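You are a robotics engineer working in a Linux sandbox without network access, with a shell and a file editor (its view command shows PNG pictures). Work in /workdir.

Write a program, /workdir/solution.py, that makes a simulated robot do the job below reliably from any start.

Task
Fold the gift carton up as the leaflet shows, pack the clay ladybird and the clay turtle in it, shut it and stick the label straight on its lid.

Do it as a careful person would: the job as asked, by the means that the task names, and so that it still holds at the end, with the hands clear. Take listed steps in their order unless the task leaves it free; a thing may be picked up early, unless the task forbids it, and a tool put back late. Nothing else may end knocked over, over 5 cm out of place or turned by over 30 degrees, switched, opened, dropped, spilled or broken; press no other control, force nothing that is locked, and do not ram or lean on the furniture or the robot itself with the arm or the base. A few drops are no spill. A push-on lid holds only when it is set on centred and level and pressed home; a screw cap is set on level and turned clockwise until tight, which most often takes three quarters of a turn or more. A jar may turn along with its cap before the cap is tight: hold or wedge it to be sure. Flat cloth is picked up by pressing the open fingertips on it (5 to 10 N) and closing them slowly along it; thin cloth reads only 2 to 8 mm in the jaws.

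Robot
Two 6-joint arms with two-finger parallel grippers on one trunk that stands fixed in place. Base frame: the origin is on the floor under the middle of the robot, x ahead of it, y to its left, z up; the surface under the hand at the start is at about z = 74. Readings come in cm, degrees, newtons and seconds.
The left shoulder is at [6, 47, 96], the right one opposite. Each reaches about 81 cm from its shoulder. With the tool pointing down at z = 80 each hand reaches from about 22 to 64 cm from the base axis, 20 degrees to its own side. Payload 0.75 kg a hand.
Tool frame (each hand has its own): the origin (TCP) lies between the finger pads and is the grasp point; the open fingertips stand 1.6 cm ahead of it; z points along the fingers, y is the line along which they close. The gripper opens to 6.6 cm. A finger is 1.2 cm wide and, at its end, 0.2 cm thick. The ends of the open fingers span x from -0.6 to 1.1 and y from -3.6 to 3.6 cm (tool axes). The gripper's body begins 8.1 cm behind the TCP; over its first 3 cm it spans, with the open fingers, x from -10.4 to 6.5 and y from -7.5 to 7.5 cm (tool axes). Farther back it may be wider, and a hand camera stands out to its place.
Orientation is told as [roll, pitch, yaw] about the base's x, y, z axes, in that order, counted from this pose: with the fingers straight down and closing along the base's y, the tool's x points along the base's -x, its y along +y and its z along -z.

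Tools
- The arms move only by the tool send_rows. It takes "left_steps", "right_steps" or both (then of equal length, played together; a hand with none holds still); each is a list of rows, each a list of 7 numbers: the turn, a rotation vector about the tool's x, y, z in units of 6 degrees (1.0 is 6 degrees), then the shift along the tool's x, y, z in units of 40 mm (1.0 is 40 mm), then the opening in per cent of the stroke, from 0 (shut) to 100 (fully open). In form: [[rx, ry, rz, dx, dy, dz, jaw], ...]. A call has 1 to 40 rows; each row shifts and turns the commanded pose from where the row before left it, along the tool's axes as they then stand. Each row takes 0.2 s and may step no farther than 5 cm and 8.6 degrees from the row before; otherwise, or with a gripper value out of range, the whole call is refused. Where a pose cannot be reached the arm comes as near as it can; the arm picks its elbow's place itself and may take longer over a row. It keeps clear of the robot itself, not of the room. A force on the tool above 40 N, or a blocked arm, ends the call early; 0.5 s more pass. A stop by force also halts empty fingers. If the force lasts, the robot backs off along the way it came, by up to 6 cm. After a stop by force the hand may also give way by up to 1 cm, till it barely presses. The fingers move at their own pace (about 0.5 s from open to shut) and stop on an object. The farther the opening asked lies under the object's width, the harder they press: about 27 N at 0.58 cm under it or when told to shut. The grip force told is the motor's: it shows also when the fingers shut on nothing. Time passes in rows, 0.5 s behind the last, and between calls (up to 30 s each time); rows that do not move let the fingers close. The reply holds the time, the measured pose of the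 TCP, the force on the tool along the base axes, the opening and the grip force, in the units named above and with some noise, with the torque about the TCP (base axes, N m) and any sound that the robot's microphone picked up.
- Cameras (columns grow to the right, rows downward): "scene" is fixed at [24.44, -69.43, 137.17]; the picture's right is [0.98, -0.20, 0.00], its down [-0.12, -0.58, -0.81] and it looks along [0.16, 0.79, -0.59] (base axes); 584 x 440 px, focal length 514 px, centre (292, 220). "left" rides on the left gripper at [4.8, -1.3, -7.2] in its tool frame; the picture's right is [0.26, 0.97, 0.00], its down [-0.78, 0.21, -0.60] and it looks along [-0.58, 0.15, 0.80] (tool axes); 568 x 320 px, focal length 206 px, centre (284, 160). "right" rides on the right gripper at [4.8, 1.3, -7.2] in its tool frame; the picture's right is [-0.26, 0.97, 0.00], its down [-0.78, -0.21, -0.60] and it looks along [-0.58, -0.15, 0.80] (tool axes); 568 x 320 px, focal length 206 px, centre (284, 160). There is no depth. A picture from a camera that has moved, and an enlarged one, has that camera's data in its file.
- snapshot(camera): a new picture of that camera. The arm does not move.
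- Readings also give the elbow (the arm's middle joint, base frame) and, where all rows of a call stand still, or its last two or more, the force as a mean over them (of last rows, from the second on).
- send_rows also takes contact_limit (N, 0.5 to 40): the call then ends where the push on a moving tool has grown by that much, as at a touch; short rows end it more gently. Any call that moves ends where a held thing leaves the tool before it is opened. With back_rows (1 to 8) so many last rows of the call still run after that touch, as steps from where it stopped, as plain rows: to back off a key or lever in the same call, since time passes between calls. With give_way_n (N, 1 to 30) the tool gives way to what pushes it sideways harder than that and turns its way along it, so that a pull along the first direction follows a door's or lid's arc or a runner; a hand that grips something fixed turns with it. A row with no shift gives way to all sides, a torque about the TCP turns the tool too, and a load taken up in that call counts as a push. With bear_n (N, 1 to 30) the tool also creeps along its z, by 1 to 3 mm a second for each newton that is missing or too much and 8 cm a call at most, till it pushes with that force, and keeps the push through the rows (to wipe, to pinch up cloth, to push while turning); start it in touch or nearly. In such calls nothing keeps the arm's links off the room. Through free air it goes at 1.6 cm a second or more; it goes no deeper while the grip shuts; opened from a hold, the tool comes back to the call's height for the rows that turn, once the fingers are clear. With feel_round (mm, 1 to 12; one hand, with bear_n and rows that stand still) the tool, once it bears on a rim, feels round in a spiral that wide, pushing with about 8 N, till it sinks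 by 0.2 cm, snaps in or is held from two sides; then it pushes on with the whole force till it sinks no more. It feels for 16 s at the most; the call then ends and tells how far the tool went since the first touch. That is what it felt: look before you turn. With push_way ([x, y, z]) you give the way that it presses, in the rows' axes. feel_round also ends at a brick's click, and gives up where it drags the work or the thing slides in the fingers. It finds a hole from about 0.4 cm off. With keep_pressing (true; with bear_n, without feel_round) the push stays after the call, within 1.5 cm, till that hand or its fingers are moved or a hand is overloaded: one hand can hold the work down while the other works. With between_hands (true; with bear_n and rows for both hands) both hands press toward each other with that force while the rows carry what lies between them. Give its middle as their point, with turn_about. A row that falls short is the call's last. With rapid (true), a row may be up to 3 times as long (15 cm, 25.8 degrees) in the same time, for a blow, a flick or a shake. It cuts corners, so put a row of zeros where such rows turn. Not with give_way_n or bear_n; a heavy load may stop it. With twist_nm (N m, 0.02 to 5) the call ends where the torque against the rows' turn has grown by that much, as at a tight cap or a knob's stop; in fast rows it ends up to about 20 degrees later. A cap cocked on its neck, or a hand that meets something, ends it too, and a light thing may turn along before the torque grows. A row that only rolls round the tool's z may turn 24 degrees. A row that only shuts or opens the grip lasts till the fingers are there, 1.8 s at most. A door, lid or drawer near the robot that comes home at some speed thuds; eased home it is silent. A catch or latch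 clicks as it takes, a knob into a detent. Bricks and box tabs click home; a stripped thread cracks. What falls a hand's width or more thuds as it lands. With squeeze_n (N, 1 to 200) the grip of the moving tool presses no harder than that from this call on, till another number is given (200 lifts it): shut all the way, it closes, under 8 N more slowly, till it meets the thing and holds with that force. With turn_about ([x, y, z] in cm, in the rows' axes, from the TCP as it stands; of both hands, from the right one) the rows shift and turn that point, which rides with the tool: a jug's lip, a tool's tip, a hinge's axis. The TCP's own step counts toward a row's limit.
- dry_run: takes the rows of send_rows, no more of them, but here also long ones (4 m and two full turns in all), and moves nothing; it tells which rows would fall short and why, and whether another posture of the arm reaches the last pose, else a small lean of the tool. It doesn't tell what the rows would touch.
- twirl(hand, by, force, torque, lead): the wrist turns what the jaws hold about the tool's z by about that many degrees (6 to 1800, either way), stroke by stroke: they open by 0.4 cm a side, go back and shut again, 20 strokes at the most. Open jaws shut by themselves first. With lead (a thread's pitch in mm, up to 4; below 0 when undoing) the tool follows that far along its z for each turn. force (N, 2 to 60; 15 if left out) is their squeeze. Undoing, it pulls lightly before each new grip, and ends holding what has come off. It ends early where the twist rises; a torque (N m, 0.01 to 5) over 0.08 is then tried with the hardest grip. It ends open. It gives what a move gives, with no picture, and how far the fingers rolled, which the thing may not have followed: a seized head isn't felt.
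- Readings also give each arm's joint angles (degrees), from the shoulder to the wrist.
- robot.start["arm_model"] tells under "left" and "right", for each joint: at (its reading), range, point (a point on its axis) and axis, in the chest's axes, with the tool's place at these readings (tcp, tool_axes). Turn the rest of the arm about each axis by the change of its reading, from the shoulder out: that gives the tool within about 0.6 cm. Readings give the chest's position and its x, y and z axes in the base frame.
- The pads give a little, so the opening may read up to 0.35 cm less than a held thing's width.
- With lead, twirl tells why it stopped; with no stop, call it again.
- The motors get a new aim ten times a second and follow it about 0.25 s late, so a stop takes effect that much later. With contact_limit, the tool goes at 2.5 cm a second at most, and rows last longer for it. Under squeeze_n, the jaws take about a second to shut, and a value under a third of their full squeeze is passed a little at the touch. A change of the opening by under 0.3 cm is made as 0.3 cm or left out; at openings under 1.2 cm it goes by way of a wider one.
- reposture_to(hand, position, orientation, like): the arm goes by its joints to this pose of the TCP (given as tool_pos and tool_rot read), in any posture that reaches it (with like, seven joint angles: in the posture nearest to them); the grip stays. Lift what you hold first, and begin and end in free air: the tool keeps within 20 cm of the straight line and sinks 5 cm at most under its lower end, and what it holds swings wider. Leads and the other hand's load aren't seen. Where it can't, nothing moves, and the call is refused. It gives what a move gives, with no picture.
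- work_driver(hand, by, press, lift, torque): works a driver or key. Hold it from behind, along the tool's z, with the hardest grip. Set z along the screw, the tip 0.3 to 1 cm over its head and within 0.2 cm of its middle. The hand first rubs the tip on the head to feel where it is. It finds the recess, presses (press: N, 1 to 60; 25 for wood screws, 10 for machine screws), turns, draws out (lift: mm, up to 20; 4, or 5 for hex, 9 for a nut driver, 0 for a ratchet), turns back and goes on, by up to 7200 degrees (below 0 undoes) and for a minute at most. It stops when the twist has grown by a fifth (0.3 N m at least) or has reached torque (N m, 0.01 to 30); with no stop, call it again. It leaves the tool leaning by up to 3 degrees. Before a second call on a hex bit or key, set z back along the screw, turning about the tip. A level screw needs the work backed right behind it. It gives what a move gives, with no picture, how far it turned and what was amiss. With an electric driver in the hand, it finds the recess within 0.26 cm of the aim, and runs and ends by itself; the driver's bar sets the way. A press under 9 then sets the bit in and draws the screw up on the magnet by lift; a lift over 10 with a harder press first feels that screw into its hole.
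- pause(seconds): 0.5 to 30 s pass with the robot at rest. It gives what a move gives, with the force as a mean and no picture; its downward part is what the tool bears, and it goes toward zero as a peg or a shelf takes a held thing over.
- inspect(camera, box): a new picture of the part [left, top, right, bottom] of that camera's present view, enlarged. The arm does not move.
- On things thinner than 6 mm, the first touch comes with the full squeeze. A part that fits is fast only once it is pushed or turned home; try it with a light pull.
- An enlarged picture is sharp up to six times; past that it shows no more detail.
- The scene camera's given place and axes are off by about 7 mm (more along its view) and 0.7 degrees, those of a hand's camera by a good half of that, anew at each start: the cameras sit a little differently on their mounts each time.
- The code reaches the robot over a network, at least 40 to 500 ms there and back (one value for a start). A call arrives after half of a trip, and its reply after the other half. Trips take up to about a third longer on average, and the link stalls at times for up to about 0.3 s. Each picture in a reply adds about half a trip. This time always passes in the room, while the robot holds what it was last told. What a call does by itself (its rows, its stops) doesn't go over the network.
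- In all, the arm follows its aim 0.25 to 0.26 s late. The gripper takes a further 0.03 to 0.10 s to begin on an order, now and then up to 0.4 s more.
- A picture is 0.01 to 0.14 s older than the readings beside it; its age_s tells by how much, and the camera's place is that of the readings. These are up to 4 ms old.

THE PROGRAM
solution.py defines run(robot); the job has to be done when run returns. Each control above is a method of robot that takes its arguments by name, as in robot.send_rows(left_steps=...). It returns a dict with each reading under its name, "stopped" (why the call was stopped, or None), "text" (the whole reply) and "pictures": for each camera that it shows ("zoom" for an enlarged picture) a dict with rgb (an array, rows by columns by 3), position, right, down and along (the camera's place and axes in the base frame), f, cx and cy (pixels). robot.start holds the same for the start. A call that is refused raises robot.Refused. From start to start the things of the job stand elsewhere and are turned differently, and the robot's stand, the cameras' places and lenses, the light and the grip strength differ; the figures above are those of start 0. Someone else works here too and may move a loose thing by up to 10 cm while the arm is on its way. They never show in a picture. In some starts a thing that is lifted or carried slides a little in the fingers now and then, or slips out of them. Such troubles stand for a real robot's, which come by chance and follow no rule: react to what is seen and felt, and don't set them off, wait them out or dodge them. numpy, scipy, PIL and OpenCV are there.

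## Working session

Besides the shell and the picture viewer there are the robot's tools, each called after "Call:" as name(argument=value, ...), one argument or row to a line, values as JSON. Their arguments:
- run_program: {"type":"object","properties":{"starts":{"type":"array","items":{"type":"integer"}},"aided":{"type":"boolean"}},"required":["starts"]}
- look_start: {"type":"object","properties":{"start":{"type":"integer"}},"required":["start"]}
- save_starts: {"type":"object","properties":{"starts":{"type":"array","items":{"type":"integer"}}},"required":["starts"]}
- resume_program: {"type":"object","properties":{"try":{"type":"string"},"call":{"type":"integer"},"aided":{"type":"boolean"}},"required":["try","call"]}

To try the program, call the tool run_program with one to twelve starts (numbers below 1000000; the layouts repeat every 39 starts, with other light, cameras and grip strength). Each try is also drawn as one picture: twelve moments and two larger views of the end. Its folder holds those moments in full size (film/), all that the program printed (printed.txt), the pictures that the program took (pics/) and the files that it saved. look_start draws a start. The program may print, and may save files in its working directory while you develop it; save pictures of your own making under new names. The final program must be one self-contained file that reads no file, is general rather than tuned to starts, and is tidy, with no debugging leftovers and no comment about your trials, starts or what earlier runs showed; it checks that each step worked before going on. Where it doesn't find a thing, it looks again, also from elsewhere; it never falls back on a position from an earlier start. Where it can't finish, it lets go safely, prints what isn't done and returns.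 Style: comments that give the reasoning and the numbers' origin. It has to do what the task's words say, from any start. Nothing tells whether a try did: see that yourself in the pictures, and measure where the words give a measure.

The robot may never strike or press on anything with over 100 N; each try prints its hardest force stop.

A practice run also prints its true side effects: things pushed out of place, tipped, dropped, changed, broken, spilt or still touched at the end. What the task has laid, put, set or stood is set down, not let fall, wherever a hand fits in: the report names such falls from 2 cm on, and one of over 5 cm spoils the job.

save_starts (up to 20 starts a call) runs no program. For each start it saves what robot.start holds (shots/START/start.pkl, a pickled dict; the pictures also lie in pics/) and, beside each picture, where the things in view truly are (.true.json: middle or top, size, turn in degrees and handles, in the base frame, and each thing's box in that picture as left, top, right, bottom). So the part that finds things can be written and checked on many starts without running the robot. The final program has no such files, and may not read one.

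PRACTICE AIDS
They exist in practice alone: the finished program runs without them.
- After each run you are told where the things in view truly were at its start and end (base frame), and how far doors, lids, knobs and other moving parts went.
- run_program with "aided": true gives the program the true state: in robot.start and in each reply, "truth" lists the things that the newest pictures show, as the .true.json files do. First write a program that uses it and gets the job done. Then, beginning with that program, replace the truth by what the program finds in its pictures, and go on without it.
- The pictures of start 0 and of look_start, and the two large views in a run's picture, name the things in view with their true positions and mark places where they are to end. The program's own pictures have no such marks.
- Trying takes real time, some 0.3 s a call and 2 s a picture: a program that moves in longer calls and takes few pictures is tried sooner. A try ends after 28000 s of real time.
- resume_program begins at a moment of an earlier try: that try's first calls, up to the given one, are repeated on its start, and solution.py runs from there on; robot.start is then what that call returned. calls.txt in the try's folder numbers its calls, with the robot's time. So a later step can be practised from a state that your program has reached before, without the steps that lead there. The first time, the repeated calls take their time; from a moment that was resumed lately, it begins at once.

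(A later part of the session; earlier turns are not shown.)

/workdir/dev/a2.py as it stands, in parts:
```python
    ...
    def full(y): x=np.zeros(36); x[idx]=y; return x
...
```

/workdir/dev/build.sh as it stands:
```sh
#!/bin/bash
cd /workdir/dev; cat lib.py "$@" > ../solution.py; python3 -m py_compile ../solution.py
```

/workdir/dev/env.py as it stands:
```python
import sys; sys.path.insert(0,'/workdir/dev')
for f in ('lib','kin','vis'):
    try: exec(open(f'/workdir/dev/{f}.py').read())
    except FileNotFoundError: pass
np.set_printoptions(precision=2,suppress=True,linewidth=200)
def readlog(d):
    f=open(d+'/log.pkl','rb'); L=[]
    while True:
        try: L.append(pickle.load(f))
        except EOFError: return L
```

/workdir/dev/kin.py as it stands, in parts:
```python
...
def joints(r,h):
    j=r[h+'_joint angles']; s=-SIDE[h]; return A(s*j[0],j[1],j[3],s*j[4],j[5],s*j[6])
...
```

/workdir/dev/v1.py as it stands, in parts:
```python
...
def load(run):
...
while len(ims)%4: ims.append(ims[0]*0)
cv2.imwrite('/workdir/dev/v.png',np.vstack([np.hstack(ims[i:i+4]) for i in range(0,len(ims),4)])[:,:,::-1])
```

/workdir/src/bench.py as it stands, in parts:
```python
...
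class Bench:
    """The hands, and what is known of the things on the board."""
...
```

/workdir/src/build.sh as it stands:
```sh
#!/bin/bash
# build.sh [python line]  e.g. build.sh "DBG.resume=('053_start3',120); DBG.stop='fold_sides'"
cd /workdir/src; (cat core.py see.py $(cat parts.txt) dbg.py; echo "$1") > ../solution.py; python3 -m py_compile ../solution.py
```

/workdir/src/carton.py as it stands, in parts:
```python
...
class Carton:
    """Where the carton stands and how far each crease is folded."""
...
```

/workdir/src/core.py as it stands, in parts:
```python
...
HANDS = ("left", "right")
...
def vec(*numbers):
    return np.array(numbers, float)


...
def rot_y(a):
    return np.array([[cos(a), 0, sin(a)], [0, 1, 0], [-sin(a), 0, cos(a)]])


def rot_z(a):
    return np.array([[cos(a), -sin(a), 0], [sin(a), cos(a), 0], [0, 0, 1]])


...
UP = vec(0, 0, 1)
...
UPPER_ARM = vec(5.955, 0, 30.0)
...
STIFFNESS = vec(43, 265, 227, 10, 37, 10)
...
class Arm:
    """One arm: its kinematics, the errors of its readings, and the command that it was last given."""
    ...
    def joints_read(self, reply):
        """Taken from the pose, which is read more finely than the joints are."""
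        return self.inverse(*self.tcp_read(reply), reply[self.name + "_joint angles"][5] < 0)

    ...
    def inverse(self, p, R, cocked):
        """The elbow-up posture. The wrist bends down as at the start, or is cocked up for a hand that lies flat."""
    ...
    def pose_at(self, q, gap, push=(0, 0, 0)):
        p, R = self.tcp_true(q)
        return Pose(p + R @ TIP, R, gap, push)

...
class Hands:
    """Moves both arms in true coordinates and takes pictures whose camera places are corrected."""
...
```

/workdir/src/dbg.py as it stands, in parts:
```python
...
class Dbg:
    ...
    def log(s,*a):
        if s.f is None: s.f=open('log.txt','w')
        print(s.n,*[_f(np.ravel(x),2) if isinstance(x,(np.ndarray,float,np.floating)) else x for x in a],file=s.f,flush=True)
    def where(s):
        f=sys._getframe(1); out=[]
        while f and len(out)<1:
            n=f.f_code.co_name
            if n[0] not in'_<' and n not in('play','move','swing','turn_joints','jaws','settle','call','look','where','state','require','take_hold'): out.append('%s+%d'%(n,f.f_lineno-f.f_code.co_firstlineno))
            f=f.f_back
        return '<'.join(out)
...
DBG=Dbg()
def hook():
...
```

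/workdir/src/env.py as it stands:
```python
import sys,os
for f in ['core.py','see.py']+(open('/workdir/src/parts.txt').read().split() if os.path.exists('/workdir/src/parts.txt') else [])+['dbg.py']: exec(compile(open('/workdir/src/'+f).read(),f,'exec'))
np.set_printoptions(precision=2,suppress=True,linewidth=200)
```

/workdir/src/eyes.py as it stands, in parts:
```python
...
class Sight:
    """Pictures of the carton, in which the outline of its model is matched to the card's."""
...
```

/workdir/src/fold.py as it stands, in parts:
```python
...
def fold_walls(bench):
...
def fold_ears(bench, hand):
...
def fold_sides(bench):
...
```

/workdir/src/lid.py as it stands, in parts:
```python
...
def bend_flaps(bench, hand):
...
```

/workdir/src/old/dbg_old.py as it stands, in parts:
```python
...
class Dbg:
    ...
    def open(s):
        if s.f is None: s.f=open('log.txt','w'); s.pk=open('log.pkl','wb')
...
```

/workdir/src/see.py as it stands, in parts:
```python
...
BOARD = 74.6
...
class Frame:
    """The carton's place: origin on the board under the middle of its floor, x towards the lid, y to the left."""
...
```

```bash
cd /workdir; cut -c1-230 runs/025_start3/log.txt | head -40; cut -c1-250 src/old/x8.py
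```

```text
28 pre l[1.33 0.98 1.39] lag[-0.17 -0.02 -0.11] F[1 -2 3] g0.00 r[8.04 -12.43 3.60] lag[-0.28 -0.39 -0.94] F[-4 -3 6] g6.59 |  C-0.0,0.1,0.1 y0 t0
31 [-0.09, -1.17, -0.23, -0.55, 0.01, 0.61]
34 held l[1.35 1.34 0.21] lag[-0.15 0.34 -0.19] F[8 -12 22] g0.00 r[8.23 -11.89 4.68] lag[-0.08 0.14 0.14] F[-2 -1 -7] g6.59 |  C-0.1,0.1,0.1 y0 t0
35 touch l[1.27 1.44 0.19] lag[-0.22 0.45 -0.21] F[1 3 26] g0.00 r[7.65 -10.75 2.96] lag[-0.66 0.29 -0.07] F[-4 -12 6] g6.59 |  C-0.1,0.3,0.1 y0 t0
36 a20 r[7.42 -10.35 4.70] lag[-0.89 0.40 0.10] F[6 -7 -6] g6.59 | rbe=20 C-0.2,0.3,0.1 y0 t0
37 a40 r[7.36 -9.42 6.19] lag[-0.94 0.52 0.20] F[-1 -10 -0] g6.59 | rbe=43 C-0.2,0.3,0.1 y0 t0
39 under r[8.68 -9.69 3.29] lag[-0.33 0.34 0.26] F[-5 -4 5] g6.59 | rbe=18 C-0.2,0.3,0.1 y0 t0
40 wedged r[9.55 -5.61 3.06] lag[-0.72 0.22 -0.05] F[-6 -16 2] g6.59 | bw=10 rbe=31 C-0.2,0.3,0.1 y0 t0
41 w20 r[8.70 -5.57 4.04] lag[-0.83 0.22 -0.71] F[-1 -1 -6] g6.59 | bw=25 rbe=33 C-0.2,0.3,0.1 y0 t0
42 w40 r[5.76 -5.71 5.41] lag[-1.01 0.04 -0.22] F[-7 -6 -0] g6.59 | bw=52 rbe=24 C-0.2,0.3,0.1 y0 t0
43 w62 r[3.30 -6.76 5.22] lag[-0.83 -0.25 -0.21] F[-3 -5 -2] g6.59 | bw=68 lid=-2 rbe=19 rlw=-3 C-0.2,0.3,0.1 y0 t0
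44 gripped r[6.53 -6.89 3.75] lag[-0.39 -0.39 -0.20] F[-12 -7 5] g0.22 | bw=58 rbe=5 C-0.5,0.3,0.1 y-2 t0
50 MARK gripped
51 lifted r[11.17 -9.44 8.50] lag[-0.08 -0.23 -0.54] F[10 4 -9] g0.18 | bw=29 rbe=6 C5.8,0.4,6.7 y-23 t2
58 both l[-0.82 9.44 8.96] lag[0.02 -0.08 -0.19] F[-2 1 5] g0.26 r[11.26 -9.49 8.74] lag[0.01 -0.27 -0.30] F[5 2 -6] g0.18 | bw=35 rbe=6 C6.0,0.4,7.5 y-23 t9
59 MARK both
60 (34, 80, 0, 7, -15) l[1.21 7.78 11.45] lag[-0.39 0.02 -0.23] F[-7 3 4] g0.30 r[11.71 -8.61 9.09] lag[-0.34 -0.24 -0.47] F[-9 -3 2] g0.22 | bw=40 fw=70 rbe=4 C5.6,0.4,6.6 y-16 t5
61 (34, 150, -4, 7, -5) l[4.63 6.37 9.13] lag[-0.31 -0.23 0.09] F[-7 2 6] g0.30 r[12.55 -7.13 8.93] lag[-0.68 -0.04 -0.87] F[-15 -5 0] g0.22 | bw=45 fw=136 lbe=-8 lfe=-1 rbe=2 rfe=-1 C5.1,0.4,6.1 y-5 t8
66 (34, 75, -4, 7, -5) l[-0.73 7.00 10.31] lag[-0.37 -0.02 -0.51] F[7 -6 -8] g0.26 r[12.85 -7.08 9.09] lag[-0.38 0.02 -0.71] F[-4 1 1] g0.22 | bw=38 fw=72 lbe=-1 lfe=-1 rbe=3 rfe=-1 C5.2,0.4,6.0 y-5 t4
67 (90, 72, 15, 3, 0) l[-0.04 6.63 9.63] lag[-0.66 0.13 -0.65] F[-6 2 2] g0.26 r[11.12 -6.24 7.20] lag[-0.42 0.16 -0.10] F[10 7 -4] g0.22 | bw=82 fw=77 lbe=-1 lfe=-1 rbe=4 rfe=-1 C5.0,0.8,3.9 y-1 t11
68 (150, 68, 55, 2, 0) l[6.08 6.34 13.25] lag[-1.13 -0.21 -0.79] F[-10 3 0] g0.26 r[10.09 -6.52 6.44] lag[0.03 -0.10 0.00] F[11 6 -6] g0.22 | bw=135 fw=77 lbe=-1 lfe=-1 llw=-1 lid=-5 rbe=2 rfe=-1 row=-4 C6.8,0.6,5.6 y-1 t45
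73 (88, 88, 0, 2, 0) l[0.13 6.41 6.57] lag[-0.24 -0.09 -0.18] F[2 -3 4] g0.26 r[10.12 -6.34 6.31] lag[-0.46 0.07 -0.13] F[-10 -3 4] g0.18 | bw=88 fw=89 lbe=-1 lfe=-1 llw=1 rbe=5 rfe=-1 rlw=-1 row=-2 C5.2,0.6,1.8 y0 t2
74 (88, 88, 0, 0, 0) l[0.29 6.18 5.14] lag[-0.08 -0.32 0.39] F[-6 5 12] g0.26 r[10.42 -6.41 4.53] lag[-0.16 0.01 0.08] F[-8 -4 5] g0.18 | bw=88 fw=90 lbe=-1 lfe=-1 llw=1 low=1 rbe=6 rfe=-1 rlw=-1 row=-1 C5.3,0.5,0.2 y1 t0
78 free l[-5.26 12.70 8.92] lag[-0.29 -0.00 -0.30] F[6 -5 -7] g4.96 r[5.02 -7.08 4.51] lag[-0.05 -0.03 0.06] F[-7 -4 4] g0.18 | bw=88 lfe=-1 llw=1 low=1 rbe=6 rfe=-1 rlw=-1 C0.0,0.0,0.2 y0 t0
79 MARK walls
def grip(K,hand,wall,gap=0,out=0,psi=36,cam=1,push=(0,0,0),r=4.3):
    s=SIDE[hand]; d=PANELS[wall].out; u=K.place(wall)[0]@d
    b=cos(psi)*vec(0,s,0)+sin(psi)*u
    return tag(K.frame.pose(K.spot(wall,d[0]*(4.9+r),s*6.5)+out*b,tool(b,cam=cam*u),gap,push),K)
def run(robot):
    H,F=resume(robot,'008_start3',24); K=Carton(F)
    hp=(1.5,1); A=H.arms['left']; P=F.point((*hp,0)); far=np.linalg.norm((P-A.shoulder)[:2])
    Rh=aim(A.heading_to(P),np.interp(far,(40,62),(8,28)),-90)
    R=aim(72,60,90); G=6.6; dn=(0,0,-1)
    def edge(a,push,out=0,down=0,t=0,X=7.8):
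        k=K.folded({'right back ear':a}); return finger(F,k.spot('right back ear',X,-12.6-out,0.03),R,G,dn,(0,push*cos(a)+t*sin(a),-push*sin(a)-down+t*cos(a)))
    H.swing({'right':edge(0,0,1).shifted(8*UP),'left':F.pose((*hp,5),Rh)},cocked=['right'])
    H.move({'right':edge(0,0,1).shifted(1.5*UP),'left':F.pose((*hp,1.5),Rh)}); DBG.state('pre'); H.settle(*HANDS); DBG.log(H.arms['right'].bias)
    H.move({'left':[F.pose((*hp,.4),Rh),F.pose((*hp,.4),Rh,0,(0,0,-24))]},speed=3)
    H.look('right'); H.look('scene'); DBG.state('held')
    push=7
    H.move({'right':[edge(0,0,.6,0),edge(0,0,0,1),edge(0,push,0,2)],'left':[H.goal('left')]*2+[F.pose((*hp,.4),Rh,0,(0,-3,-24))]},speed=2); DBG.state('touch')
    for a in (20,40):
        H.move({'right':[edge(a-10,push,t=min(a-10,20)*.1),edge(a,push,t=2)]},speed=2); DBG.state('a%d'%a,'right')
        if H.lag('right')[1]>1.: return
    H.move({'right':[edge(35,2),edge(30,0,.8)],'left':F.pose((*hp,.4),Rh,0,(0,0,-24))},speed=3)
    K=K.folded({'right back ear':20}); assume(K)
    H.move({'right':[edge(10,0,.8),edge(0,0,.6,1),edge(0,1,-1,0,X=8.5)]},speed=3); DBG.state('under','right')
    Rg=F.R.T@grip(K.folded({'back':62}),'right','back').R; R0=aim(72,62,90)
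    def root(a,Y=-7.3,t=0,push=0,X=9.8):
        k=K.folded({'back':a}); part=np.interp(a,(15,62),(0,1))
        return tag(finger(F,k.spot('back',X,Y,0.05-a*.003),R0@rot_vec(part*turn_of(R0.T@Rg)),G,(sin(a),0,-cos(a)),(-t*sin(a),push,t*cos(a))),k)
    H.move({'right':[root(0,-8.9,X=9.5),root(0,push=8)],'left':[H.goal('left'),F.pose((*hp,.4),Rh,0,(0,-4,-24))]},speed=3); DBG.state('wedged','right')
    for AA in ((5,10,15,20),(30,40),(50,62)):
        H.move({'right':[root(a,np.interp(a,(20,62),(-7.3,-6.5)),min(a,20)*.2,8*max(0,1-a/20),np.interp(a,(20,62),(9.8,9.2))) for a in AA],'left':F.pose((*hp,.4),Rh,0,(0,0,-24))},speed=3); DBG.state('w%d'%AA[-1],'right')
    K=K.folded({'back':62,'right back ear':0})
    H.move({'right':grip(K,'right','back')},speed=2,hold=2); DBG.state('gripped','right'); H.look('right')
    H.move({'left':H.goal('left').shifted((0,0,8))}); H.swing({'left':F.pose((0,20,22),aim(-60,50,0),6.6)},cocked=['left']); mark(H,'gripped')
    def st(back,front,tilt,lift,yaw,X=39): return Carton(Frame(X,F.y,yaw,tilt,lift),{'back':back,'front':front})
    H.move({'right':[grip(k,'right','back') for k in (st(62,0,0,0,0,F.x),st(40,0,-15,4,0,F.x),st(34,0,0,7,0,F.x),st(34,0,8,7,-22))]},speed=4); DBG.state('lifted','right')
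    now=[34,0,8,7,-22]; K=st(*now); o=dict(cam=-1,psi=34,r=4.6)
    H.swing({'left':grip(K,'left','front',6.6,8,**o)},cocked=['left']); H.settle('left'); H.look('left')
    H.move({'left':grip(K,'left','front',6.6,0,**o)},speed=5); H.look('left'); H.look('scene')
    H.move({'left':grip(K,'left','front',0,0,**o)},speed=2,hold=2); DBG.state('both'); mark(H,'both')
    def to(*new):
        S=np.linspace(now,new,7)[1:]; now[:]=new
        H.move({'left':[grip(st(*s),'left','front',**o) for s in S],'right':[grip(st(*s),'right','back') for s in S]},speed=4); DBG.state(str(new))
    to(34,80,0,7,-15); to(34,150,-4,7,-5); H.call('pause',seconds=10); true_carton(H); DBG.frame=F
    to(34,75,-4,7,-5); to(90,72,15,3,0); to(150,68,55,2,0); H.call('pause',seconds=10); true_carton(H); DBG.frame=F
    to(88,88,0,2,0); to(88,88,0,0,0); K=st(*now)
    H.move({'left':[grip(K,'left','front',5,x,**o) for x in (0,8)]},speed=4); true_carton(H); DBG.state('free'); mark(H,'walls')
```

```bash
cd /workdir; cut -c1-200 runs/053_start3/log.txt | sed -n 76,110p | grep -v "survey+4"
```

```text
103 >> fit 0.2s 31.8 0.6 -12.7 moved -2.7 0.6 -12.7 err 0.07 0.14 -0.65 mis 0.021 front 0/1 back 45/46
103 >> fit 0.1s 31.7 0.6 -12.7 moved -0.1 -0.0 0.0 err -0.03 0.12 -0.65 mis 0.022 front -2/1 back 43/46
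103 ## Upset fold_walls+7 a wall does not stand
106 >> fit 0.1s 31.7 0.6 -12.7 moved 0.1 0.0 0.0 err 0.03 0.12 -0.65 mis 0.020 front 2/1 back 44/46
107 drag+9 l[-0.4 0.1 4.8|-0.4 0.2 -0.6|g6.40] 
108 drag+10 l[2.5 0.4 4.5|-0.2 0.5 -0.9|g6.40]  C[33.6 -0.6 74.7 -5.0 0.0]
111 >> fit 0.0s 33.6 -0.4 -5.2 moved -0.9 -0.4 -5.2 err 0.02 0.19 -0.25 mis 0.018
112 pry_up_back_wall+26 r[17.5 -22.3 33.3|0.1 0.2 -0.5|g6.59] 
114 pry_up_back_wall+26 r[7.5 -12.1 13.1|0.0 -0.0 -0.0|g6.59] l[1.1 1.4 4.4|-0.3 0.4 -0.6|g0.00] 
116 pry_up_back_wall+28 r[7.3 -12.1 6.4|-0.1 -0.0 -0.2|g6.59] l[1.2 1.3 1.0|-0.3 0.3 -0.5|g0.00] 
117 pry_up_back_wall+29 l[1.2 1.3 1.0|-0.3 0.3 -0.5|g0.00] r[7.4 -12.0 6.4|-0.0 0.0 -0.2|g6.59] 
118 pry_up_back_wall+29 l[1.2 1.3 1.0|-0.3 0.3 -0.5|g0.00] r[7.4 -12.0 6.4|-0.0 0.0 -0.2|g6.59] 
119 pry_up_back_wall+30 l[1.2 1.3 0.2|-0.3 0.3 -0.2|g0.00] 
120 pry_up_back_wall+31 r[5.9 -10.0 4.8|-1.4 1.2 -0.3|g6.59] l[1.1 1.3 0.2|-0.3 0.3 -0.2|g0.00] rbe=26
121 pry_up_back_wall+34 r[4.5 -9.2 5.8|-1.7 1.7 -0.4|g6.59] bw=49 rbe=51
121 ## Upset pry_up_back_wall+35 the finger slipped off the ear's edge
122 back_off+11 l[-0.4 8.0 12.5|-0.2 0.1 -0.5|g2.00] bw=46 rbe=28 C[32.6 1.1 74.7 -9.0 0.0]
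123 back_off+11 r[5.3 -20.7 15.8|0.0 -0.0 -0.4|g6.59] 
128 >> fit 0.1s 32.6 1.3 -9.5 moved -1.0 1.7 -4.2 err -0.01 0.17 -0.50 mis 0.025 front 0/1 back 44/46
129 drag+9 l[-0.5 0.0 5.1|-0.5 0.1 -0.3|g6.59] 
130 drag+10 l[1.6 -0.8 4.9|-0.5 0.2 -0.5|g6.59] bw=45 C[34.2 -0.3 74.7 -3.0 0.0]
133 >> fit 0.0s 34.2 -0.2 -3.1 moved -0.2 -0.2 -3.1 err 0.05 0.11 -0.12 mis 0.024
134 pry_up_back_wall+26 r[16.2 -23.5 33.5|0.1 0.1 -0.4|g6.59] 
136 pry_up_back_wall+26 r[7.4 -11.9 13.2|-0.0 0.2 0.1|g6.59] l[1.3 1.2 4.7|-0.2 0.2 -0.3|g0.00] 
138 pry_up_back_wall+28 r[7.3 -12.0 6.4|-0.2 0.0 -0.2|g6.59] l[1.2 1.2 1.2|-0.3 0.2 -0.3|g0.00] 
139 pry_up_back_wall+29 l[1.2 1.2 1.2|-0.3 0.2 -0.3|g0.00] r[7.3 -12.0 6.4|-0.1 0.1 -0.2|g6.59] 
140 pry_up_back_wall+29 l[1.2 1.2 1.2|-0.3 0.2 -0.3|g0.00] r[7.4 -12.0 6.4|-0.1 0.1 -0.2|g6.59] 
141 pry_up_back_wall+30 l[1.2 1.3 0.2|-0.3 0.3 -0.2|g0.00] 
142 pry_up_back_wall+31 r[5.8 -9.9 4.8|-1.6 1.3 -0.2|g6.59] l[1.2 1.3 0.2|-0.3 0.3 -0.2|g0.00] rbe=28
143 pry_up_back_wall+34 r[4.2 -9.1 5.8|-2.0 1.8 -0.3|g6.59] rbe=54
```

View /workdir/runs/053_start3/film.png

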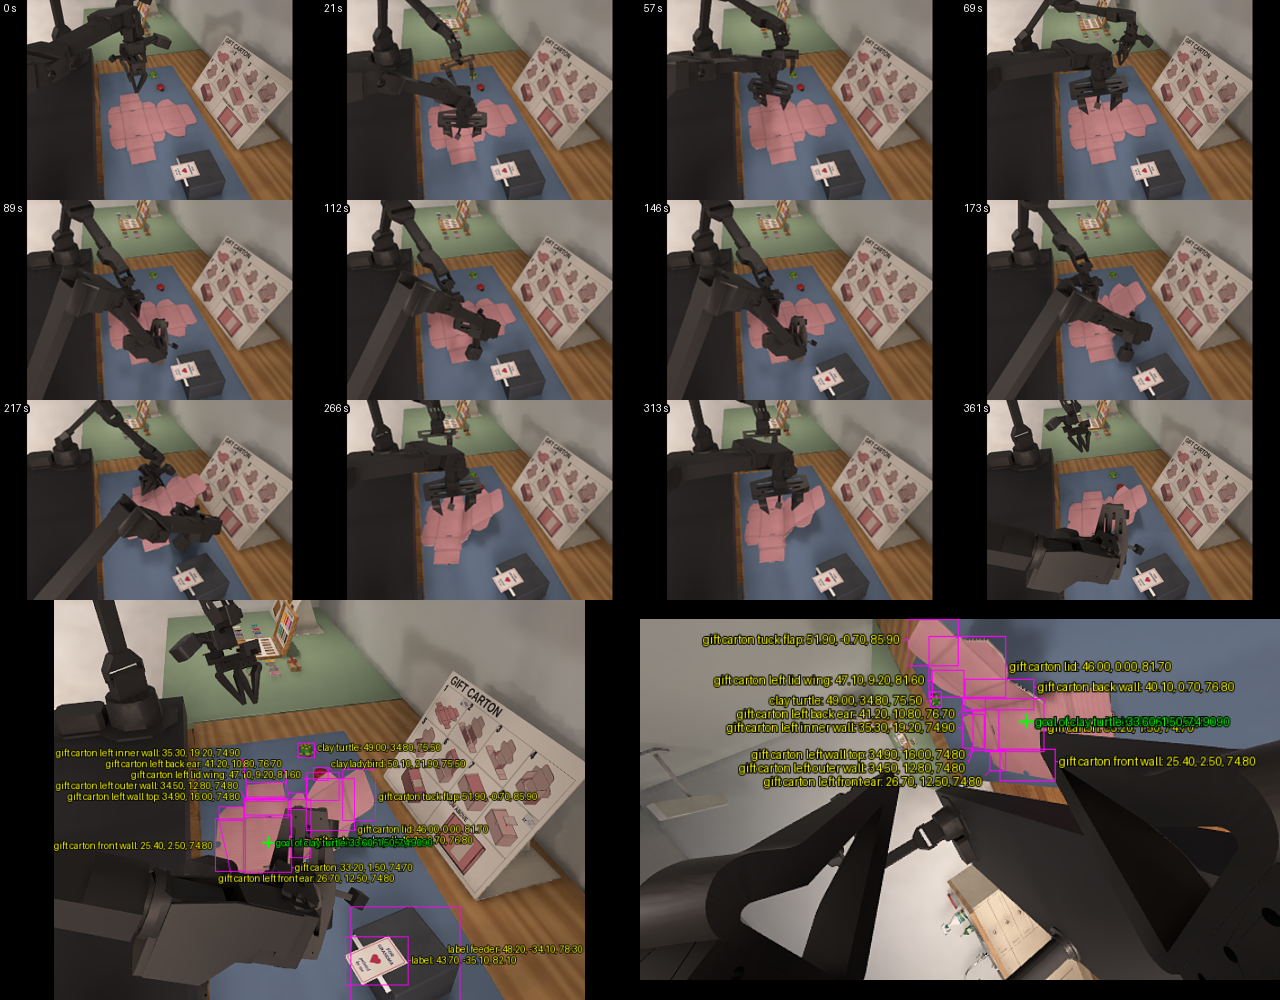

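```bash
cd /workdir/src; tail -1 ../runs/053_start3/log.txt; cat > ../dev/s1.py <<'EOF'
import sys; sys.path.insert(0,'/workdir/src')
from env import *
import glob
S=pickle.load(open('/workdir/shots/3/start.pkl','rb')); A={h:Arm(h,S) for h in HANDS}
def readlog(d):
    f=open(d,'rb'); L=[]
    while True:
        try: L.append(pickle.load(f))
        except Exception: return L
D={h:[] for h in HANDS}; seen=set()
for f in sorted(glob.glob('/workdir/runs/0*_start3/log.pkl')):
    for d in readlog(f):
        if d['kind']!='send_rows' or d.get('stopped'): continue
        for h in HANDS:
            a=d['arms'][h]
            if 'sense' not in a or np.any(a.get('push',0)): continue
            q=A[h].joints_read(d); qc=A[h].inverse(*a['command'][:2],q[4]<0)
            p=A[h].pose_at(q,0).p; g=d[h+'_finger_gap']
            key=(h,)+tuple(np.round(qc/2))+tuple(np.round(a['sense']))
            if key in seen or p[2]<BOARD+7.5 or (.05<g<2.5) or abs(q-qc).max()>4: continue
            seen.add(key); D[h].append(np.r_[q,qc,a['sense']])
pickle.dump(D,open('/workdir/dev/sag.pkl','wb'))
def grav(q):
    upper = rot_z(q[0]) @ rot_y(q[1]); fore = upper @ rot_y(q[2]); el=upper@UPPER_ARM; wr=el+30*fore[:,2]
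    R=fore@rot_z(q[3])@rot_y(q[4])@rot_z(q[5])
    axes = np.array([UP, upper[:, 1], upper[:, 1], fore[:, 2], (fore @ rot_z(q[3]))[:, 1], R[:, 2]]); piv=np.array([0*el,0*el,el,wr,wr,wr])
    M=[(.8,upper@vec(2,0,26.4),2),(.79,el+10.5*fore[:,2],3),(.32,el+25*fore[:,2],4),(.41,wr+4.7*R[:,2],5),(.7,wr+10*R[:,2]-1*R[:,0],6)]
    t=np.zeros(6)
    for m,p,n in M: t[:n]+=(np.cross(axes,(p-piv)/100)@(-9.8*m*UP))[:n]
    return t
for h in HANDS:
    X=np.array(D[h]); q,qc,s=X[:,:6],X[:,6:12],X[:,12:]; T=np.array([grav(x) for x in q]); print(h,len(X))
    for j in range(6):
        tg=np.degrees(T[:,j]/STIFFNESS[j]); B=np.c_[s[:,j],s[:,j]*abs(tg),-tg,np.ones(len(X))]; y=(qc-q)[:,j]
        r=least_squares(lambda x:np.r_[B@x-y,1e-3*x],np.zeros(4),loss='soft_l1',f_scale=.1); e=abs(r.fun[:-4])
        print(j,r.x,'range',np.percentile(tg,(5,95)),'res',np.percentile(e,(50,80,95)))
EOF
python3 ../dev/s1.py
```

```text
147 == END t=361 16:47:05Traceback (most recent call last):
  File "/workdir/src/../dev/s1.py", line 15, in <module>
    a=d['arms'][h]
      ~^^^^^^^^
KeyError: 'arms'
```

```bash
cd /workdir/src; sed -i "s/if d\['kind'\]!='send_rows' or/if 'arms' not in d or d['kind']!='send_rows' or/" ../dev/s1.py; python3 ../dev/s1.py 2>&1 | tail -16
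```

```text
left 147
0 [ 0.18  0.    0.   -0.03] range [0. 0.] res [0.13 0.27 0.43]
1 [ 0.19  0.3   0.4  -0.13] range [1.16 2.37] res [0.16 0.46 1.17]
2 [0.29 0.14 0.38 0.01] range [0.39 1.39] res [0.12 0.31 0.5 ]
3 [0.13 0.06 0.09 0.04] range [-1.47  3.21] res [0.27 0.53 1.01]
4 [ 0.21  0.08  0.14 -0.02] range [-0.86  1.35] res [0.15 0.33 0.58]
5 [ 0.18  0.53 -0.12  0.01] range [-0.22  0.37] res [0.22 0.6  1.33]
right 103
0 [0.14 0.   0.   0.06] range [0. 0.] res [0.09 0.19 0.33]
1 [ 0.11  0.3   0.32 -0.3 ] range [1.08 2.19] res [0.13 0.37 0.89]
2 [ 0.4   0.03  0.34 -0.02] range [0.58 1.39] res [0.18 0.34 0.47]
3 [ 0.24 -0.06  0.03 -0.02] range [-3.01  0.98] res [0.22 0.52 1.38]
4 [ 0.21 -0.03  0.05 -0.04] range [-0.78  1.32] res [0.14 0.32 0.48]
5 [ 0.3  -0.29  0.36  0.06] range [-0.33  0.34] res [0.26 0.57 1.36]
```

```bash
cd /workdir/src; cat > air.py <<'EOF'
BOARD+=9
def run(robot):
    hook(); B=DBG.bench=Bench(robot); H=B.hands; L=[]
    Arm.wind_up=lambda *a:0; Hands.look=lambda *a:None; Sight.__init__=lambda *a:None; Bench.match=lambda B,*a,**k:B.carton; Bench.glance=lambda *a:None
    globals()['require']=lambda *a:None; _pr=press_rim
    def pr(B,h): _pr(B,h); B.hands.clicks+=1
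    globals()['press_rim']=pr; _c=Hands.call
    def call(H,c,**k):
        if c=='pause': k['seconds']=1
        r=_c(H,c,**k); L.append((c,DBG.where(),{h:np.r_[a.joints_read(r),a.inverse(a.command.p,a.command.R,a.joints[4]<0),a.sense,a.joints] for h,a in H.arms.items()})); return r
    Hands.call=call
    C=[t for t in robot.start['truth'] if t['name']=='gift carton']; y=C[0]['centre'][1] if C else 6
    B.place=Frame(34.5,np.clip(y,0,12.5),0); B.carton=Carton(B.place)
    try: fold_walls(B); fold_ears(B,'right'); fold_sides(B); bend_flaps(B,'left')
    finally: pickle.dump(L,open('air.pkl','wb')); DBG.log('== END t=%.0f'%H.reply['clock'],time.strftime('%T'))
EOF
./build.sh "$(cat air.py)"
```

```text
(no output)
```

Call:
run_program(
  starts=[3,16,47],
  aided=true,
)

```text
start 3: the program crashed; ended at 381 s after 147 calls; force stops 0; side effects: none; picture: runs/054_start3/film.png
truly, at the start (base frame, cm): gift carton middle [33.5, 0.1, 74.7], turned -90.0 degrees; clay ladybird middle [50.1, 21.9, 75.5], turned -81.0 degrees; gift carton inside top [33.9, 0.1, 74.9], turned -90.0 degrees; clay turtle middle [49.0, 34.8, 75.5], turned -90.0 degrees; label middle [43.9, -32.0, 82.1], turned -90.0 degrees; gift carton right outer wall middle [33.4, -11.2, 74.7], turned to 0.0 degrees (shut 90.0, open 0.0); gift carton right wall top middle [33.4, -14.5, 74.7], turned to -0.0 degrees (shut 90.0, open 0.0); gift carton right inner wall middle [33.4, -17.7, 74.7], turned to -0.0 degrees (shut 90.0, open 0.0); gift carton right front ear middle [25.7, -10.0, 74.7], turned to -0.0 degrees (shut 90.0, open 0.0); gift carton right back ear middle [41.1, -10.1, 74.7], turned to 0.0 degrees (shut 90.0, open 0.0); gift carton front wall middle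 [25.7, 0.1, 74.7], turned to 0.0 degrees (shut 90.0, open 0.0); gift carton back wall middle [41.4, 0.0, 74.7], turned to -0.0 degrees (shut 90.0, open 0.0); blue craft board middle [41.0, 0.0, 74.3], turned -90.0 degrees; gift carton left inner wall middle [33.6, 17.8, 74.7], turned to -0.0 degrees (shut 90.0, open 0.0); gift carton right lid wing middle [49.0, -9.3, 74.7], turned to 0.0 degrees (shut 90.0, open 0.0); gift carton left wall top middle [33.5, 14.6, 74.7], turned to -0.0 degrees (shut 90.0, open 0.0)
truly, at the end (base frame, cm): gift carton middle [33.5, 0.1, 74.7], turned -90.0 degrees; clay ladybird middle [50.1, 21.9, 75.5], turned -81.0 degrees; gift carton inside top [33.9, 0.1, 74.9], turned -90.0 degrees; clay turtle middle [49.0, 34.8, 75.5], turned -90.0 degrees; label middle [43.9, -32.0, 82.1], turned -90.0 degrees; gift carton right outer wall middle [33.4, -11.2, 74.7], turned to 0.0 degrees (shut 90.0, open 0.0); gift carton right wall top middle [33.4, -14.5, 74.7], turned to -0.0 degrees (shut 90.0, open 0.0); gift carton right back ear middle [41.1, -10.1, 74.7], turned to 0.0 degrees (shut 90.0, open 0.0); gift carton right front ear middle [25.7, -10.0, 74.7], turned to -0.0 degrees (shut 90.0, open 0.0); gift carton back wall middle [41.4, 0.0, 74.7], turned to -0.0 degrees (shut 90.0, open 0.0); gift carton right inner wall middle [33.4, -17.7, 74.7], turned to -0.0 degrees (shut 90.0, open 0.0); blue craft board middle [41.0, 0.0, 74.3], turned -90.0 degrees; gift carton front wall middle [25.7, 0.1, 74.7], turned to 0.0 degrees (shut 90.0, open 0.0); gift carton right lid wing middle [49.0, -9.3, 74.7], turned to 0.0 degrees (shut 90.0, open 0.0); gift carton left outer wall middle [33.5, 11.4, 74.7], turned to 0.0 degrees (shut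 90.0, open 0.0); gift carton lid middle [49.0, 0.0, 74.7], turned to -0.0 degrees (shut 90.0, open 0.0)
truly, parts that move: gift carton right outer wall turns from 90 (shut) to 0 (open) degrees: 0 at the start, 0 to 0 on the way, 0 at the end; gift carton right wall top turns from 90 (shut) to 0 (open) degrees: -0 at the start, -0 to -0 on the way, -0 at the end; gift carton right inner wall turns from 90 (shut) to 0 (open) degrees: -0 at the start, -0 to -0 on the way, -0 at the end; gift carton right front ear turns from 90 (shut) to 0 (open) degrees: -0 at the start, -0 to -0 on the way, -0 at the end; gift carton right back ear turns from 90 (shut) to 0 (open) degrees: 0 at the start, 0 to 0 on the way, 0 at the end; gift carton front wall turns from 90 (shut) to 0 (open) degrees: 0 at the start, 0 to 0 on the way, 0 at the end; gift carton back wall turns from 90 (shut) to 0 (open) degrees: -0 at the start, -0 to -0 on the way, -0 at the end; gift carton left inner wall turns from 90 (shut) to 0 (open) degrees: -0 at the start, -0 to -0 on the way, -0 at the end
Traceback (most recent call last):
  File "solution.py", line 1953, in run
    try: fold_walls(B); fold_ears(B,'right'); fold_sides(B); bend_flaps(B,'left')
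                                                             ~~~~~~~~~~^^^^^^^^^^
  File "solution.py", line 1637, in bend_flaps
    bend_wing(bench, hand)
    ~~~~~~~~~^^^^^^^^^^^^^
  File "solution.py", line 1621, in bend_wing
    hands.move({hand: [held(angle) for angle in (20, 40, 60, 75, 92)]}, speed=5)
    ~~~~~~~~~~^^^^^^^^^^^^^^^^^^^^^^^^^^^^^^^^^^^^^^^^^^^^^^^^^^^^^^^^^^^^^^^^^^
  File "solution.py", line 336, in move
    self.play(ways, **options)
    ~~~~~~~~~^^^^^^^^^^^^^^^^^
  File "solution.py", line 1894, in _w
    def _w(*a,**k): return f(o,*a,**k)
                           ~^^^^^^^^^^
  File "solution.py", line 1906, in _
    try: o(H,ways,*a,**k)
         ~^^^^^^^^^^^^^^^
  File "solution.py", line 322, in play
    raise Upset(stop)
<run_path>.Upset: out of reach

start 16: the program crashed; ended at 361 s after 149 calls; force stops 0; side effects: none; picture: runs/054_start16/film.png
truly, at the start (base frame, cm): gift carton middle [33.7, 10.8, 74.7], turned -90.0 degrees; clay ladybird middle [44.2, 37.4, 75.5], turned 9.0 degrees; gift carton inside top [34.1, 10.8, 74.9], turned -90.0 degrees; clay turtle middle [31.7, 45.9, 75.5], turned -103.0 degrees; label middle [44.3, -21.2, 82.1], turned -90.0 degrees; gift carton right outer wall middle [33.7, -0.5, 74.7], turned to 0.0 degrees (shut 90.0, open 0.0); gift carton right wall top middle [33.8, -3.8, 74.7], turned to -0.0 degrees (shut 90.0, open 0.0); gift carton right back ear middle [41.4, 0.6, 74.7], turned to 0.0 degrees (shut 90.0, open 0.0); gift carton right inner wall middle [33.8, -7.0, 74.7], turned to -0.0 degrees (shut 90.0, open 0.0); gift carton right front ear middle [26.0, 0.6, 74.7], turned to -0.0 degrees (shut 90.0, open 0.0); gift carton back wall middle [41.6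, 10.8, 74.7], turned to -0.0 degrees (shut 90.0, open 0.0); blue craft board middle [41.2, 10.8, 74.3], turned -90.0 degrees; gift carton front wall middle [25.9, 10.7, 74.7], turned to 0.0 degrees (shut 90.0, open 0.0); gift carton right lid wing middle [49.3, 1.4, 74.7], turned to 0.0 degrees (shut 90.0, open 0.0); gift carton lid middle [49.3, 10.8, 74.7], turned to -0.0 degrees (shut 90.0, open 0.0); gift carton left back ear middle [41.4, 20.9, 74.7], turned to 0.0 degrees (shut 90.0, open 0.0)
truly, at the end (base frame, cm): gift carton middle [33.7, 10.8, 74.7], turned -90.0 degrees; clay ladybird middle [44.2, 37.4, 75.5], turned 9.0 degrees; gift carton inside top [34.1, 10.8, 74.9], turned -90.0 degrees; clay turtle middle [31.7, 45.9, 75.5], turned -103.0 degrees; label middle [44.3, -21.2, 82.1], turned -90.0 degrees; gift carton right outer wall middle [33.7, -0.5, 74.7], turned to 0.0 degrees (shut 90.0, open 0.0); gift carton right wall top middle [33.8, -3.8, 74.7], turned to -0.0 degrees (shut 90.0, open 0.0); gift carton right back ear middle [41.4, 0.6, 74.7], turned to 0.0 degrees (shut 90.0, open 0.0); gift carton right front ear middle [26.0, 0.6, 74.7], turned to -0.0 degrees (shut 90.0, open 0.0); gift carton right inner wall middle [33.8, -7.0, 74.7], turned to -0.0 degrees (shut 90.0, open 0.0); gift carton back wall middle [41.6, 10.8, 74.7], turned to -0.0 degrees (shut 90.0, open 0.0); blue craft board middle [41.2, 10.8, 74.3], turned -90.0 degrees; gift carton front wall middle [25.9, 10.7, 74.7], turned to 0.0 degrees (shut 90.0, open 0.0); gift carton right lid wing middle [49.3, 1.4, 74.7], turned to 0.0 degrees (shut 90.0, open 0.0); gift carton left outer wall middle [33.7, 22.1, 74.7], turned to 0.0 degrees (shut 90.0, open 0.0);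 gift carton lid middle [49.3, 10.8, 74.7], turned to -0.0 degrees (shut 90.0, open 0.0)
truly, parts that move: gift carton right outer wall turns from 90 (shut) to 0 (open) degrees: 0 at the start, 0 to 0 on the way, 0 at the end; gift carton right wall top turns from 90 (shut) to 0 (open) degrees: -0 at the start, -0 to -0 on the way, -0 at the end; gift carton right back ear turns from 90 (shut) to 0 (open) degrees: 0 at the start, 0 to 0 on the way, 0 at the end; gift carton right inner wall turns from 90 (shut) to 0 (open) degrees: -0 at the start, -0 to -0 on the way, -0 at the end; gift carton right front ear turns from 90 (shut) to 0 (open) degrees: -0 at the start, -0 to -0 on the way, -0 at the end; gift carton back wall turns from 90 (shut) to 0 (open) degrees: -0 at the start, -0 to -0 on the way, -0 at the end; gift carton front wall turns from 90 (shut) to 0 (open) degrees: 0 at the start, 0 to 0 on the way, 0 at the end; gift carton right lid wing turns from 90 (shut) to 0 (open) degrees: 0 at the start, 0 to 0 on the way, 0 at the end
Traceback (most recent call last):
  File "solution.py", line 1953, in run
    try: fold_walls(B); fold_ears(B,'right'); fold_sides(B); bend_flaps(B,'left')
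                                                             ~~~~~~~~~~^^^^^^^^^^
  File "solution.py", line 1637, in bend_flaps
    bend_wing(bench, hand)
    ~~~~~~~~~^^^^^^^^^^^^^
  File "solution.py", line 1621, in bend_wing
    hands.move({hand: [held(angle) for angle in (20, 40, 60, 75, 92)]}, speed=5)
    ~~~~~~~~~~^^^^^^^^^^^^^^^^^^^^^^^^^^^^^^^^^^^^^^^^^^^^^^^^^^^^^^^^^^^^^^^^^^
  File "solution.py", line 336, in move
    self.play(ways, **options)
    ~~~~~~~~~^^^^^^^^^^^^^^^^^
  File "solution.py", line 1894, in _w
    def _w(*a,**k): return f(o,*a,**k)
                           ~^^^^^^^^^^
  File "solution.py", line 1906, in _
    try: o(H,ways,*a,**k)
         ~^^^^^^^^^^^^^^^
  File "solution.py", line 322, in play
    raise Upset(stop)
<run_path>.Upset: out of reach

start 47: the program crashed; ended at 220 s after 81 calls; force stops 1, the hardest at 40 N; side effects: none; picture: runs/054_start47/film.png
truly, at the start (base frame, cm): gift carton middle [33.7, 5.8, 74.7], turned -90.0 degrees; clay ladybird middle [53.0, 28.3, 75.5], turned 159.0 degrees; gift carton inside top [34.1, 5.8, 74.9], turned -90.0 degrees; clay turtle middle [42.0, 32.2, 75.5], turned -28.0 degrees; label middle [44.3, -26.2, 82.1], turned -90.0 degrees; gift carton right outer wall middle [33.7, -5.5, 74.7], turned to 0.0 degrees (shut 90.0, open 0.0); gift carton right wall top middle [33.7, -8.8, 74.7], turned to -0.0 degrees (shut 90.0, open 0.0); gift carton right back ear middle [41.4, -4.3, 74.7], turned to 0.0 degrees (shut 90.0, open 0.0); gift carton right front ear middle [26.0, -4.4, 74.7], turned to -0.0 degrees (shut 90.0, open 0.0); gift carton right inner wall middle [33.7, -12.0, 74.7], turned to -0.0 degrees (shut 90.0, open 0.0); gift carton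 back wall middle [41.5, 5.8, 74.7], turned to -0.0 degrees (shut 90.0, open 0.0); blue craft board middle [41.2, 5.8, 74.3], turned -90.0 degrees; gift carton front wall middle [25.8, 5.8, 74.7], turned to 0.0 degrees (shut 90.0, open 0.0); gift carton right lid wing middle [49.2, -3.5, 74.7], turned to 0.0 degrees (shut 90.0, open 0.0); gift carton lid middle [49.2, 5.8, 74.7], turned to -0.0 degrees (shut 90.0, open 0.0); gift carton left inner wall middle [33.6, 23.6, 74.7], turned to -0.0 degrees (shut 90.0, open 0.0)
truly, at the end (base frame, cm): gift carton middle [33.7, 5.8, 74.7], turned -90.0 degrees; clay ladybird middle [53.0, 28.3, 75.5], turned 159.0 degrees; gift carton inside top [34.1, 5.8, 74.9], turned -90.0 degrees; clay turtle middle [42.0, 32.2, 75.5], turned -28.0 degrees; label middle [44.3, -26.2, 82.1], turned -90.0 degrees; gift carton left outer wall middle [33.6, 17.1, 74.7], turned to 0.0 degrees (shut 90.0, open 0.0); gift carton right outer wall middle [33.7, -5.5, 74.7], turned to 0.0 degrees (shut 90.0, open 0.0); gift carton left back ear middle [41.3, 15.9, 74.7], turned to 0.0 degrees (shut 90.0, open 0.0); gift carton left wall top middle [33.6, 20.4, 74.7], turned to -0.0 degrees (shut 90.0, open 0.0); gift carton right front ear middle [26.0, -4.4, 74.7], turned to -0.0 degrees (shut 90.0, open 0.0); gift carton right wall top middle [33.7, -8.8, 74.7], turned to -0.0 degrees (shut 90.0, open 0.0); gift carton front wall middle [25.8, 5.8, 74.7], turned to 0.0 degrees (shut 90.0, open 0.0); gift carton left front ear middle [25.9, 15.9, 74.7], turned to -0.0 degrees (shut 90.0, open 0.0); gift carton right back ear middle [41.4, -4.3, 74.7], turned to 0.0 degrees (shut 90.0, open 0.0); gift carton back wall middle [41.5, 5.8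, 74.7], turned to -0.0 degrees (shut 90.0, open 0.0); gift carton left inner wall middle [33.6, 23.6, 74.7], turned to -0.0 degrees (shut 90.0, open 0.0)
truly, parts that move: gift carton right outer wall turns from 90 (shut) to 0 (open) degrees: 0 at the start, 0 to 0 on the way, 0 at the end; gift carton right wall top turns from 90 (shut) to 0 (open) degrees: -0 at the start, -0 to -0 on the way, -0 at the end; gift carton right back ear turns from 90 (shut) to 0 (open) degrees: 0 at the start, 0 to 0 on the way, 0 at the end; gift carton right front ear turns from 90 (shut) to 0 (open) degrees: -0 at the start, -0 to -0 on the way, -0 at the end; gift carton right inner wall turns from 90 (shut) to 0 (open) degrees: -0 at the start, -0 to -0 on the way, -0 at the end; gift carton back wall turns from 90 (shut) to 0 (open) degrees: -0 at the start, -0 to -0 on the way, -0 at the end; gift carton front wall turns from 90 (shut) to 0 (open) degrees: 0 at the start, 0 to 0 on the way, 0 at the end; gift carton right lid wing turns from 90 (shut) to 0 (open) degrees: 0 at the start, 0 to 0 on the way, 0 at the end
Traceback (most recent call last):
  File "solution.py", line 1953, in run
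    try: fold_walls(B); fold_ears(B,'right'); fold_sides(B); bend_flaps(B,'left')
                                              ~~~~~~~~~~^^^
  File "solution.py", line 1534, in fold_sides
    pinch_right_side(bench)
    ~~~~~~~~~~~~~~~~^^^^^^^
  File "solution.py", line 1496, in pinch_right_side
    hands.move({"left": [held[0], ear_grip(carton, "back", 3), ear_grip(carton, "back", 3, 5)]})
    ~~~~~~~~~~^^^^^^^^^^^^^^^^^^^^^^^^^^^^^^^^^^^^^^^^^^^^^^^^^^^^^^^^^^^^^^^^^^^^^^^^^^^^^^^^^^
  File "solution.py", line 336, in move
    self.play(ways, **options)
    ~~~~~~~~~^^^^^^^^^^^^^^^^^
  File "solution.py", line 1894, in _w
    def _w(*a,**k): return f(o,*a,**k)
                           ~^^^^^^^^^^
  File "solution.py", line 1906, in _
    try: o(H,ways,*a,**k)
         ~^^^^^^^^^^^^^^^
  File "solution.py", line 322, in play
    raise Upset(stop)
<run_path>.Upset: stopped in row 7 (left hand): the force on the tool passed its limit at 40 N (the readings are from after the stop) (hand on the other arm); the commanded pose is now the measured one
```

```bash
cd /workdir/src; for r in ../runs/054*; do tail -1 $r/log.txt; grep '!!' $r/log.txt | cut -c1-240; done; cat > ../dev/s2.py <<'EOF'
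import sys; sys.path.insert(0,'/workdir/src')
from env import *
import glob
src=open('/workdir/dev/s1.py').read(); exec(src[src.index('def grav'):src.index('for h in HANDS:\n    X=')])
import matplotlib; matplotlib.use('Agg'); import matplotlib.pyplot as P
fig,ax=P.subplots(6,6,figsize=(15,10)); k=0
for f in sorted(glob.glob('/workdir/runs/054*/air.pkl')):
  L=pickle.load(open(f,'rb'))
  for h in HANDS:
    X=np.array([d[h] for c,w,d in L if c=='send_rows'][:-1]); X=X[np.r_[True,abs(np.diff(X[:,6:12],axis=0)).max(1)>.3]]
    q,qc,s=X[:,:6],X[:,6:12],X[:,12:18]; T=np.array([grav(x) for x in q]); out=[]
    for j in range(6):
        tg=np.degrees(T[:,j]/STIFFNESS[j]); B=np.c_[s[:,j],s[:,j]*abs(tg),-tg]; y=(qc-q)[:,j]
        r=least_squares(lambda x:np.r_[B@x-y,.1*x],np.zeros(3),loss='soft_l1',f_scale=.1); e=abs(r.fun[:-3])
        out.append('%s|%.2f'%(' '.join('%.2f'%v for v in r.x),np.percentile(e,80))); ax[k,j].scatter(tg if j else q[:,0],np.clip(y,-2.5,2.5),c=s[:,j],s=8,cmap='coolwarm'); ax[k,j].grid()
    print(f[18:25],h[0],'  '.join(out)); k+=1
P.tight_layout(); P.savefig('/workdir/dev/v.png',dpi=80)
EOF
python3 ../dev/s2.py 2>&1 | tail
```

```text
149 == END t=361 16:55:45
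147 !! left hand out of reach, approached as far as the arm can: row 11 (row 11: the arm can't take that pose from this posture; short by 0.5 cm and 5.0 degrees)
147 == END t=381 16:56:00
145 !! left hand out of reach, approached as far as the arm can: row 9 (row 9: the arm can't take that pose from this posture; short by 0.7 cm and 5.0 degrees)
81 == END t=220 16:53:57
79 !! stopped in row 7 (left hand): the force on the tool passed its limit at 40 N (the readings are from after the stop) (hand on the other arm); the commanded pose is now the measured one
Traceback (most recent call last):
  File "/workdir/src/../dev/s2.py", line 5, in <module>
    import matplotlib; matplotlib.use('Agg'); import matplotlib.pyplot as P
    ^^^^^^^^^^^^^^^^^
ModuleNotFoundError: No module named 'matplotlib'
```

```bash
cd /workdir/src; python3 - <<'EOF'
s=open('../dev/s2.py').read()
s=s.replace("import matplotlib; matplotlib.use('Agg'); import matplotlib.pyplot as P\nfig,ax=P.subplots(6,6,figsize=(15,10)); k=0","""im=np.full((6*130,6*200,3),255,np.uint8); k=0
def sc(k,j,x,y,c):
    I=im[k*130:k*130+130,j*200:j*200+200]; I[-1]=0; I[:,-1]=0; I[65]=150; I[35]=I[95]=220; x=(x-x.min())/np.ptp(x)*190+5
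    for a,b,d in zip(x,y,c): cv2.circle(I,(int(a),int(65-30*b)),2,(int(127-127*d),0,int(127+127*d)),-1)""")
s=s.replace("ax[k,j].scatter(tg if j else q[:,0],np.clip(y,-2.5,2.5),c=s[:,j],s=8,cmap='coolwarm'); ax[k,j].grid()","sc(k,j,tg if j else q[:,0],np.clip(y,-2.1,2.1),s[:,j])").replace("P.tight_layout(); P.savefig('/workdir/dev/v.png',dpi=80)","cv2.imwrite('/workdir/dev/v.png',im)")
open('../dev/s2.py','w').write(s)
EOF
python3 ../dev/s2.py 2>&1 | tail
```

```text
start16 l 0.07 0.00 0.00|0.24  0.12 0.45 0.65|0.44  0.03 0.39 0.34|0.35  0.02 0.07 0.07|0.34  0.29 -0.15 0.25|0.45  0.07 0.66 -0.30|0.42
start16 r 0.09 0.00 0.00|0.21  0.23 0.29 0.51|0.32  -0.47 0.85 0.51|0.59  0.15 0.03 0.07|0.43  0.22 -0.03 0.08|0.37  0.14 0.30 -0.32|0.58
start3/ l 0.12 0.00 0.00|0.15  0.06 0.39 0.47|0.32  0.57 -0.11 0.31|0.36  0.09 0.07 0.11|0.33  0.19 0.19 0.35|0.29  0.18 0.35 0.65|0.39
start3/ r 0.11 0.00 0.00|0.17  0.30 0.24 0.52|0.18  0.16 0.25 0.44|0.21  0.23 -0.01 0.06|0.34  0.07 0.15 0.19|0.26  0.16 0.39 0.44|0.38
start47 l 0.14 0.00 0.00|0.20  0.12 0.27 0.50|0.45  0.55 -0.10 0.27|0.34  -0.00 0.08 0.13|0.47  0.03 0.29 0.03|0.26  0.37 -0.07 0.99|0.47
start47 r 0.12 0.00 0.00|0.20  0.47 0.13 0.50|0.36  0.39 0.12 0.34|0.34  0.10 0.09 0.15|0.46  0.14 0.18 0.15|0.32  0.06 0.03 -0.72|0.47
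```

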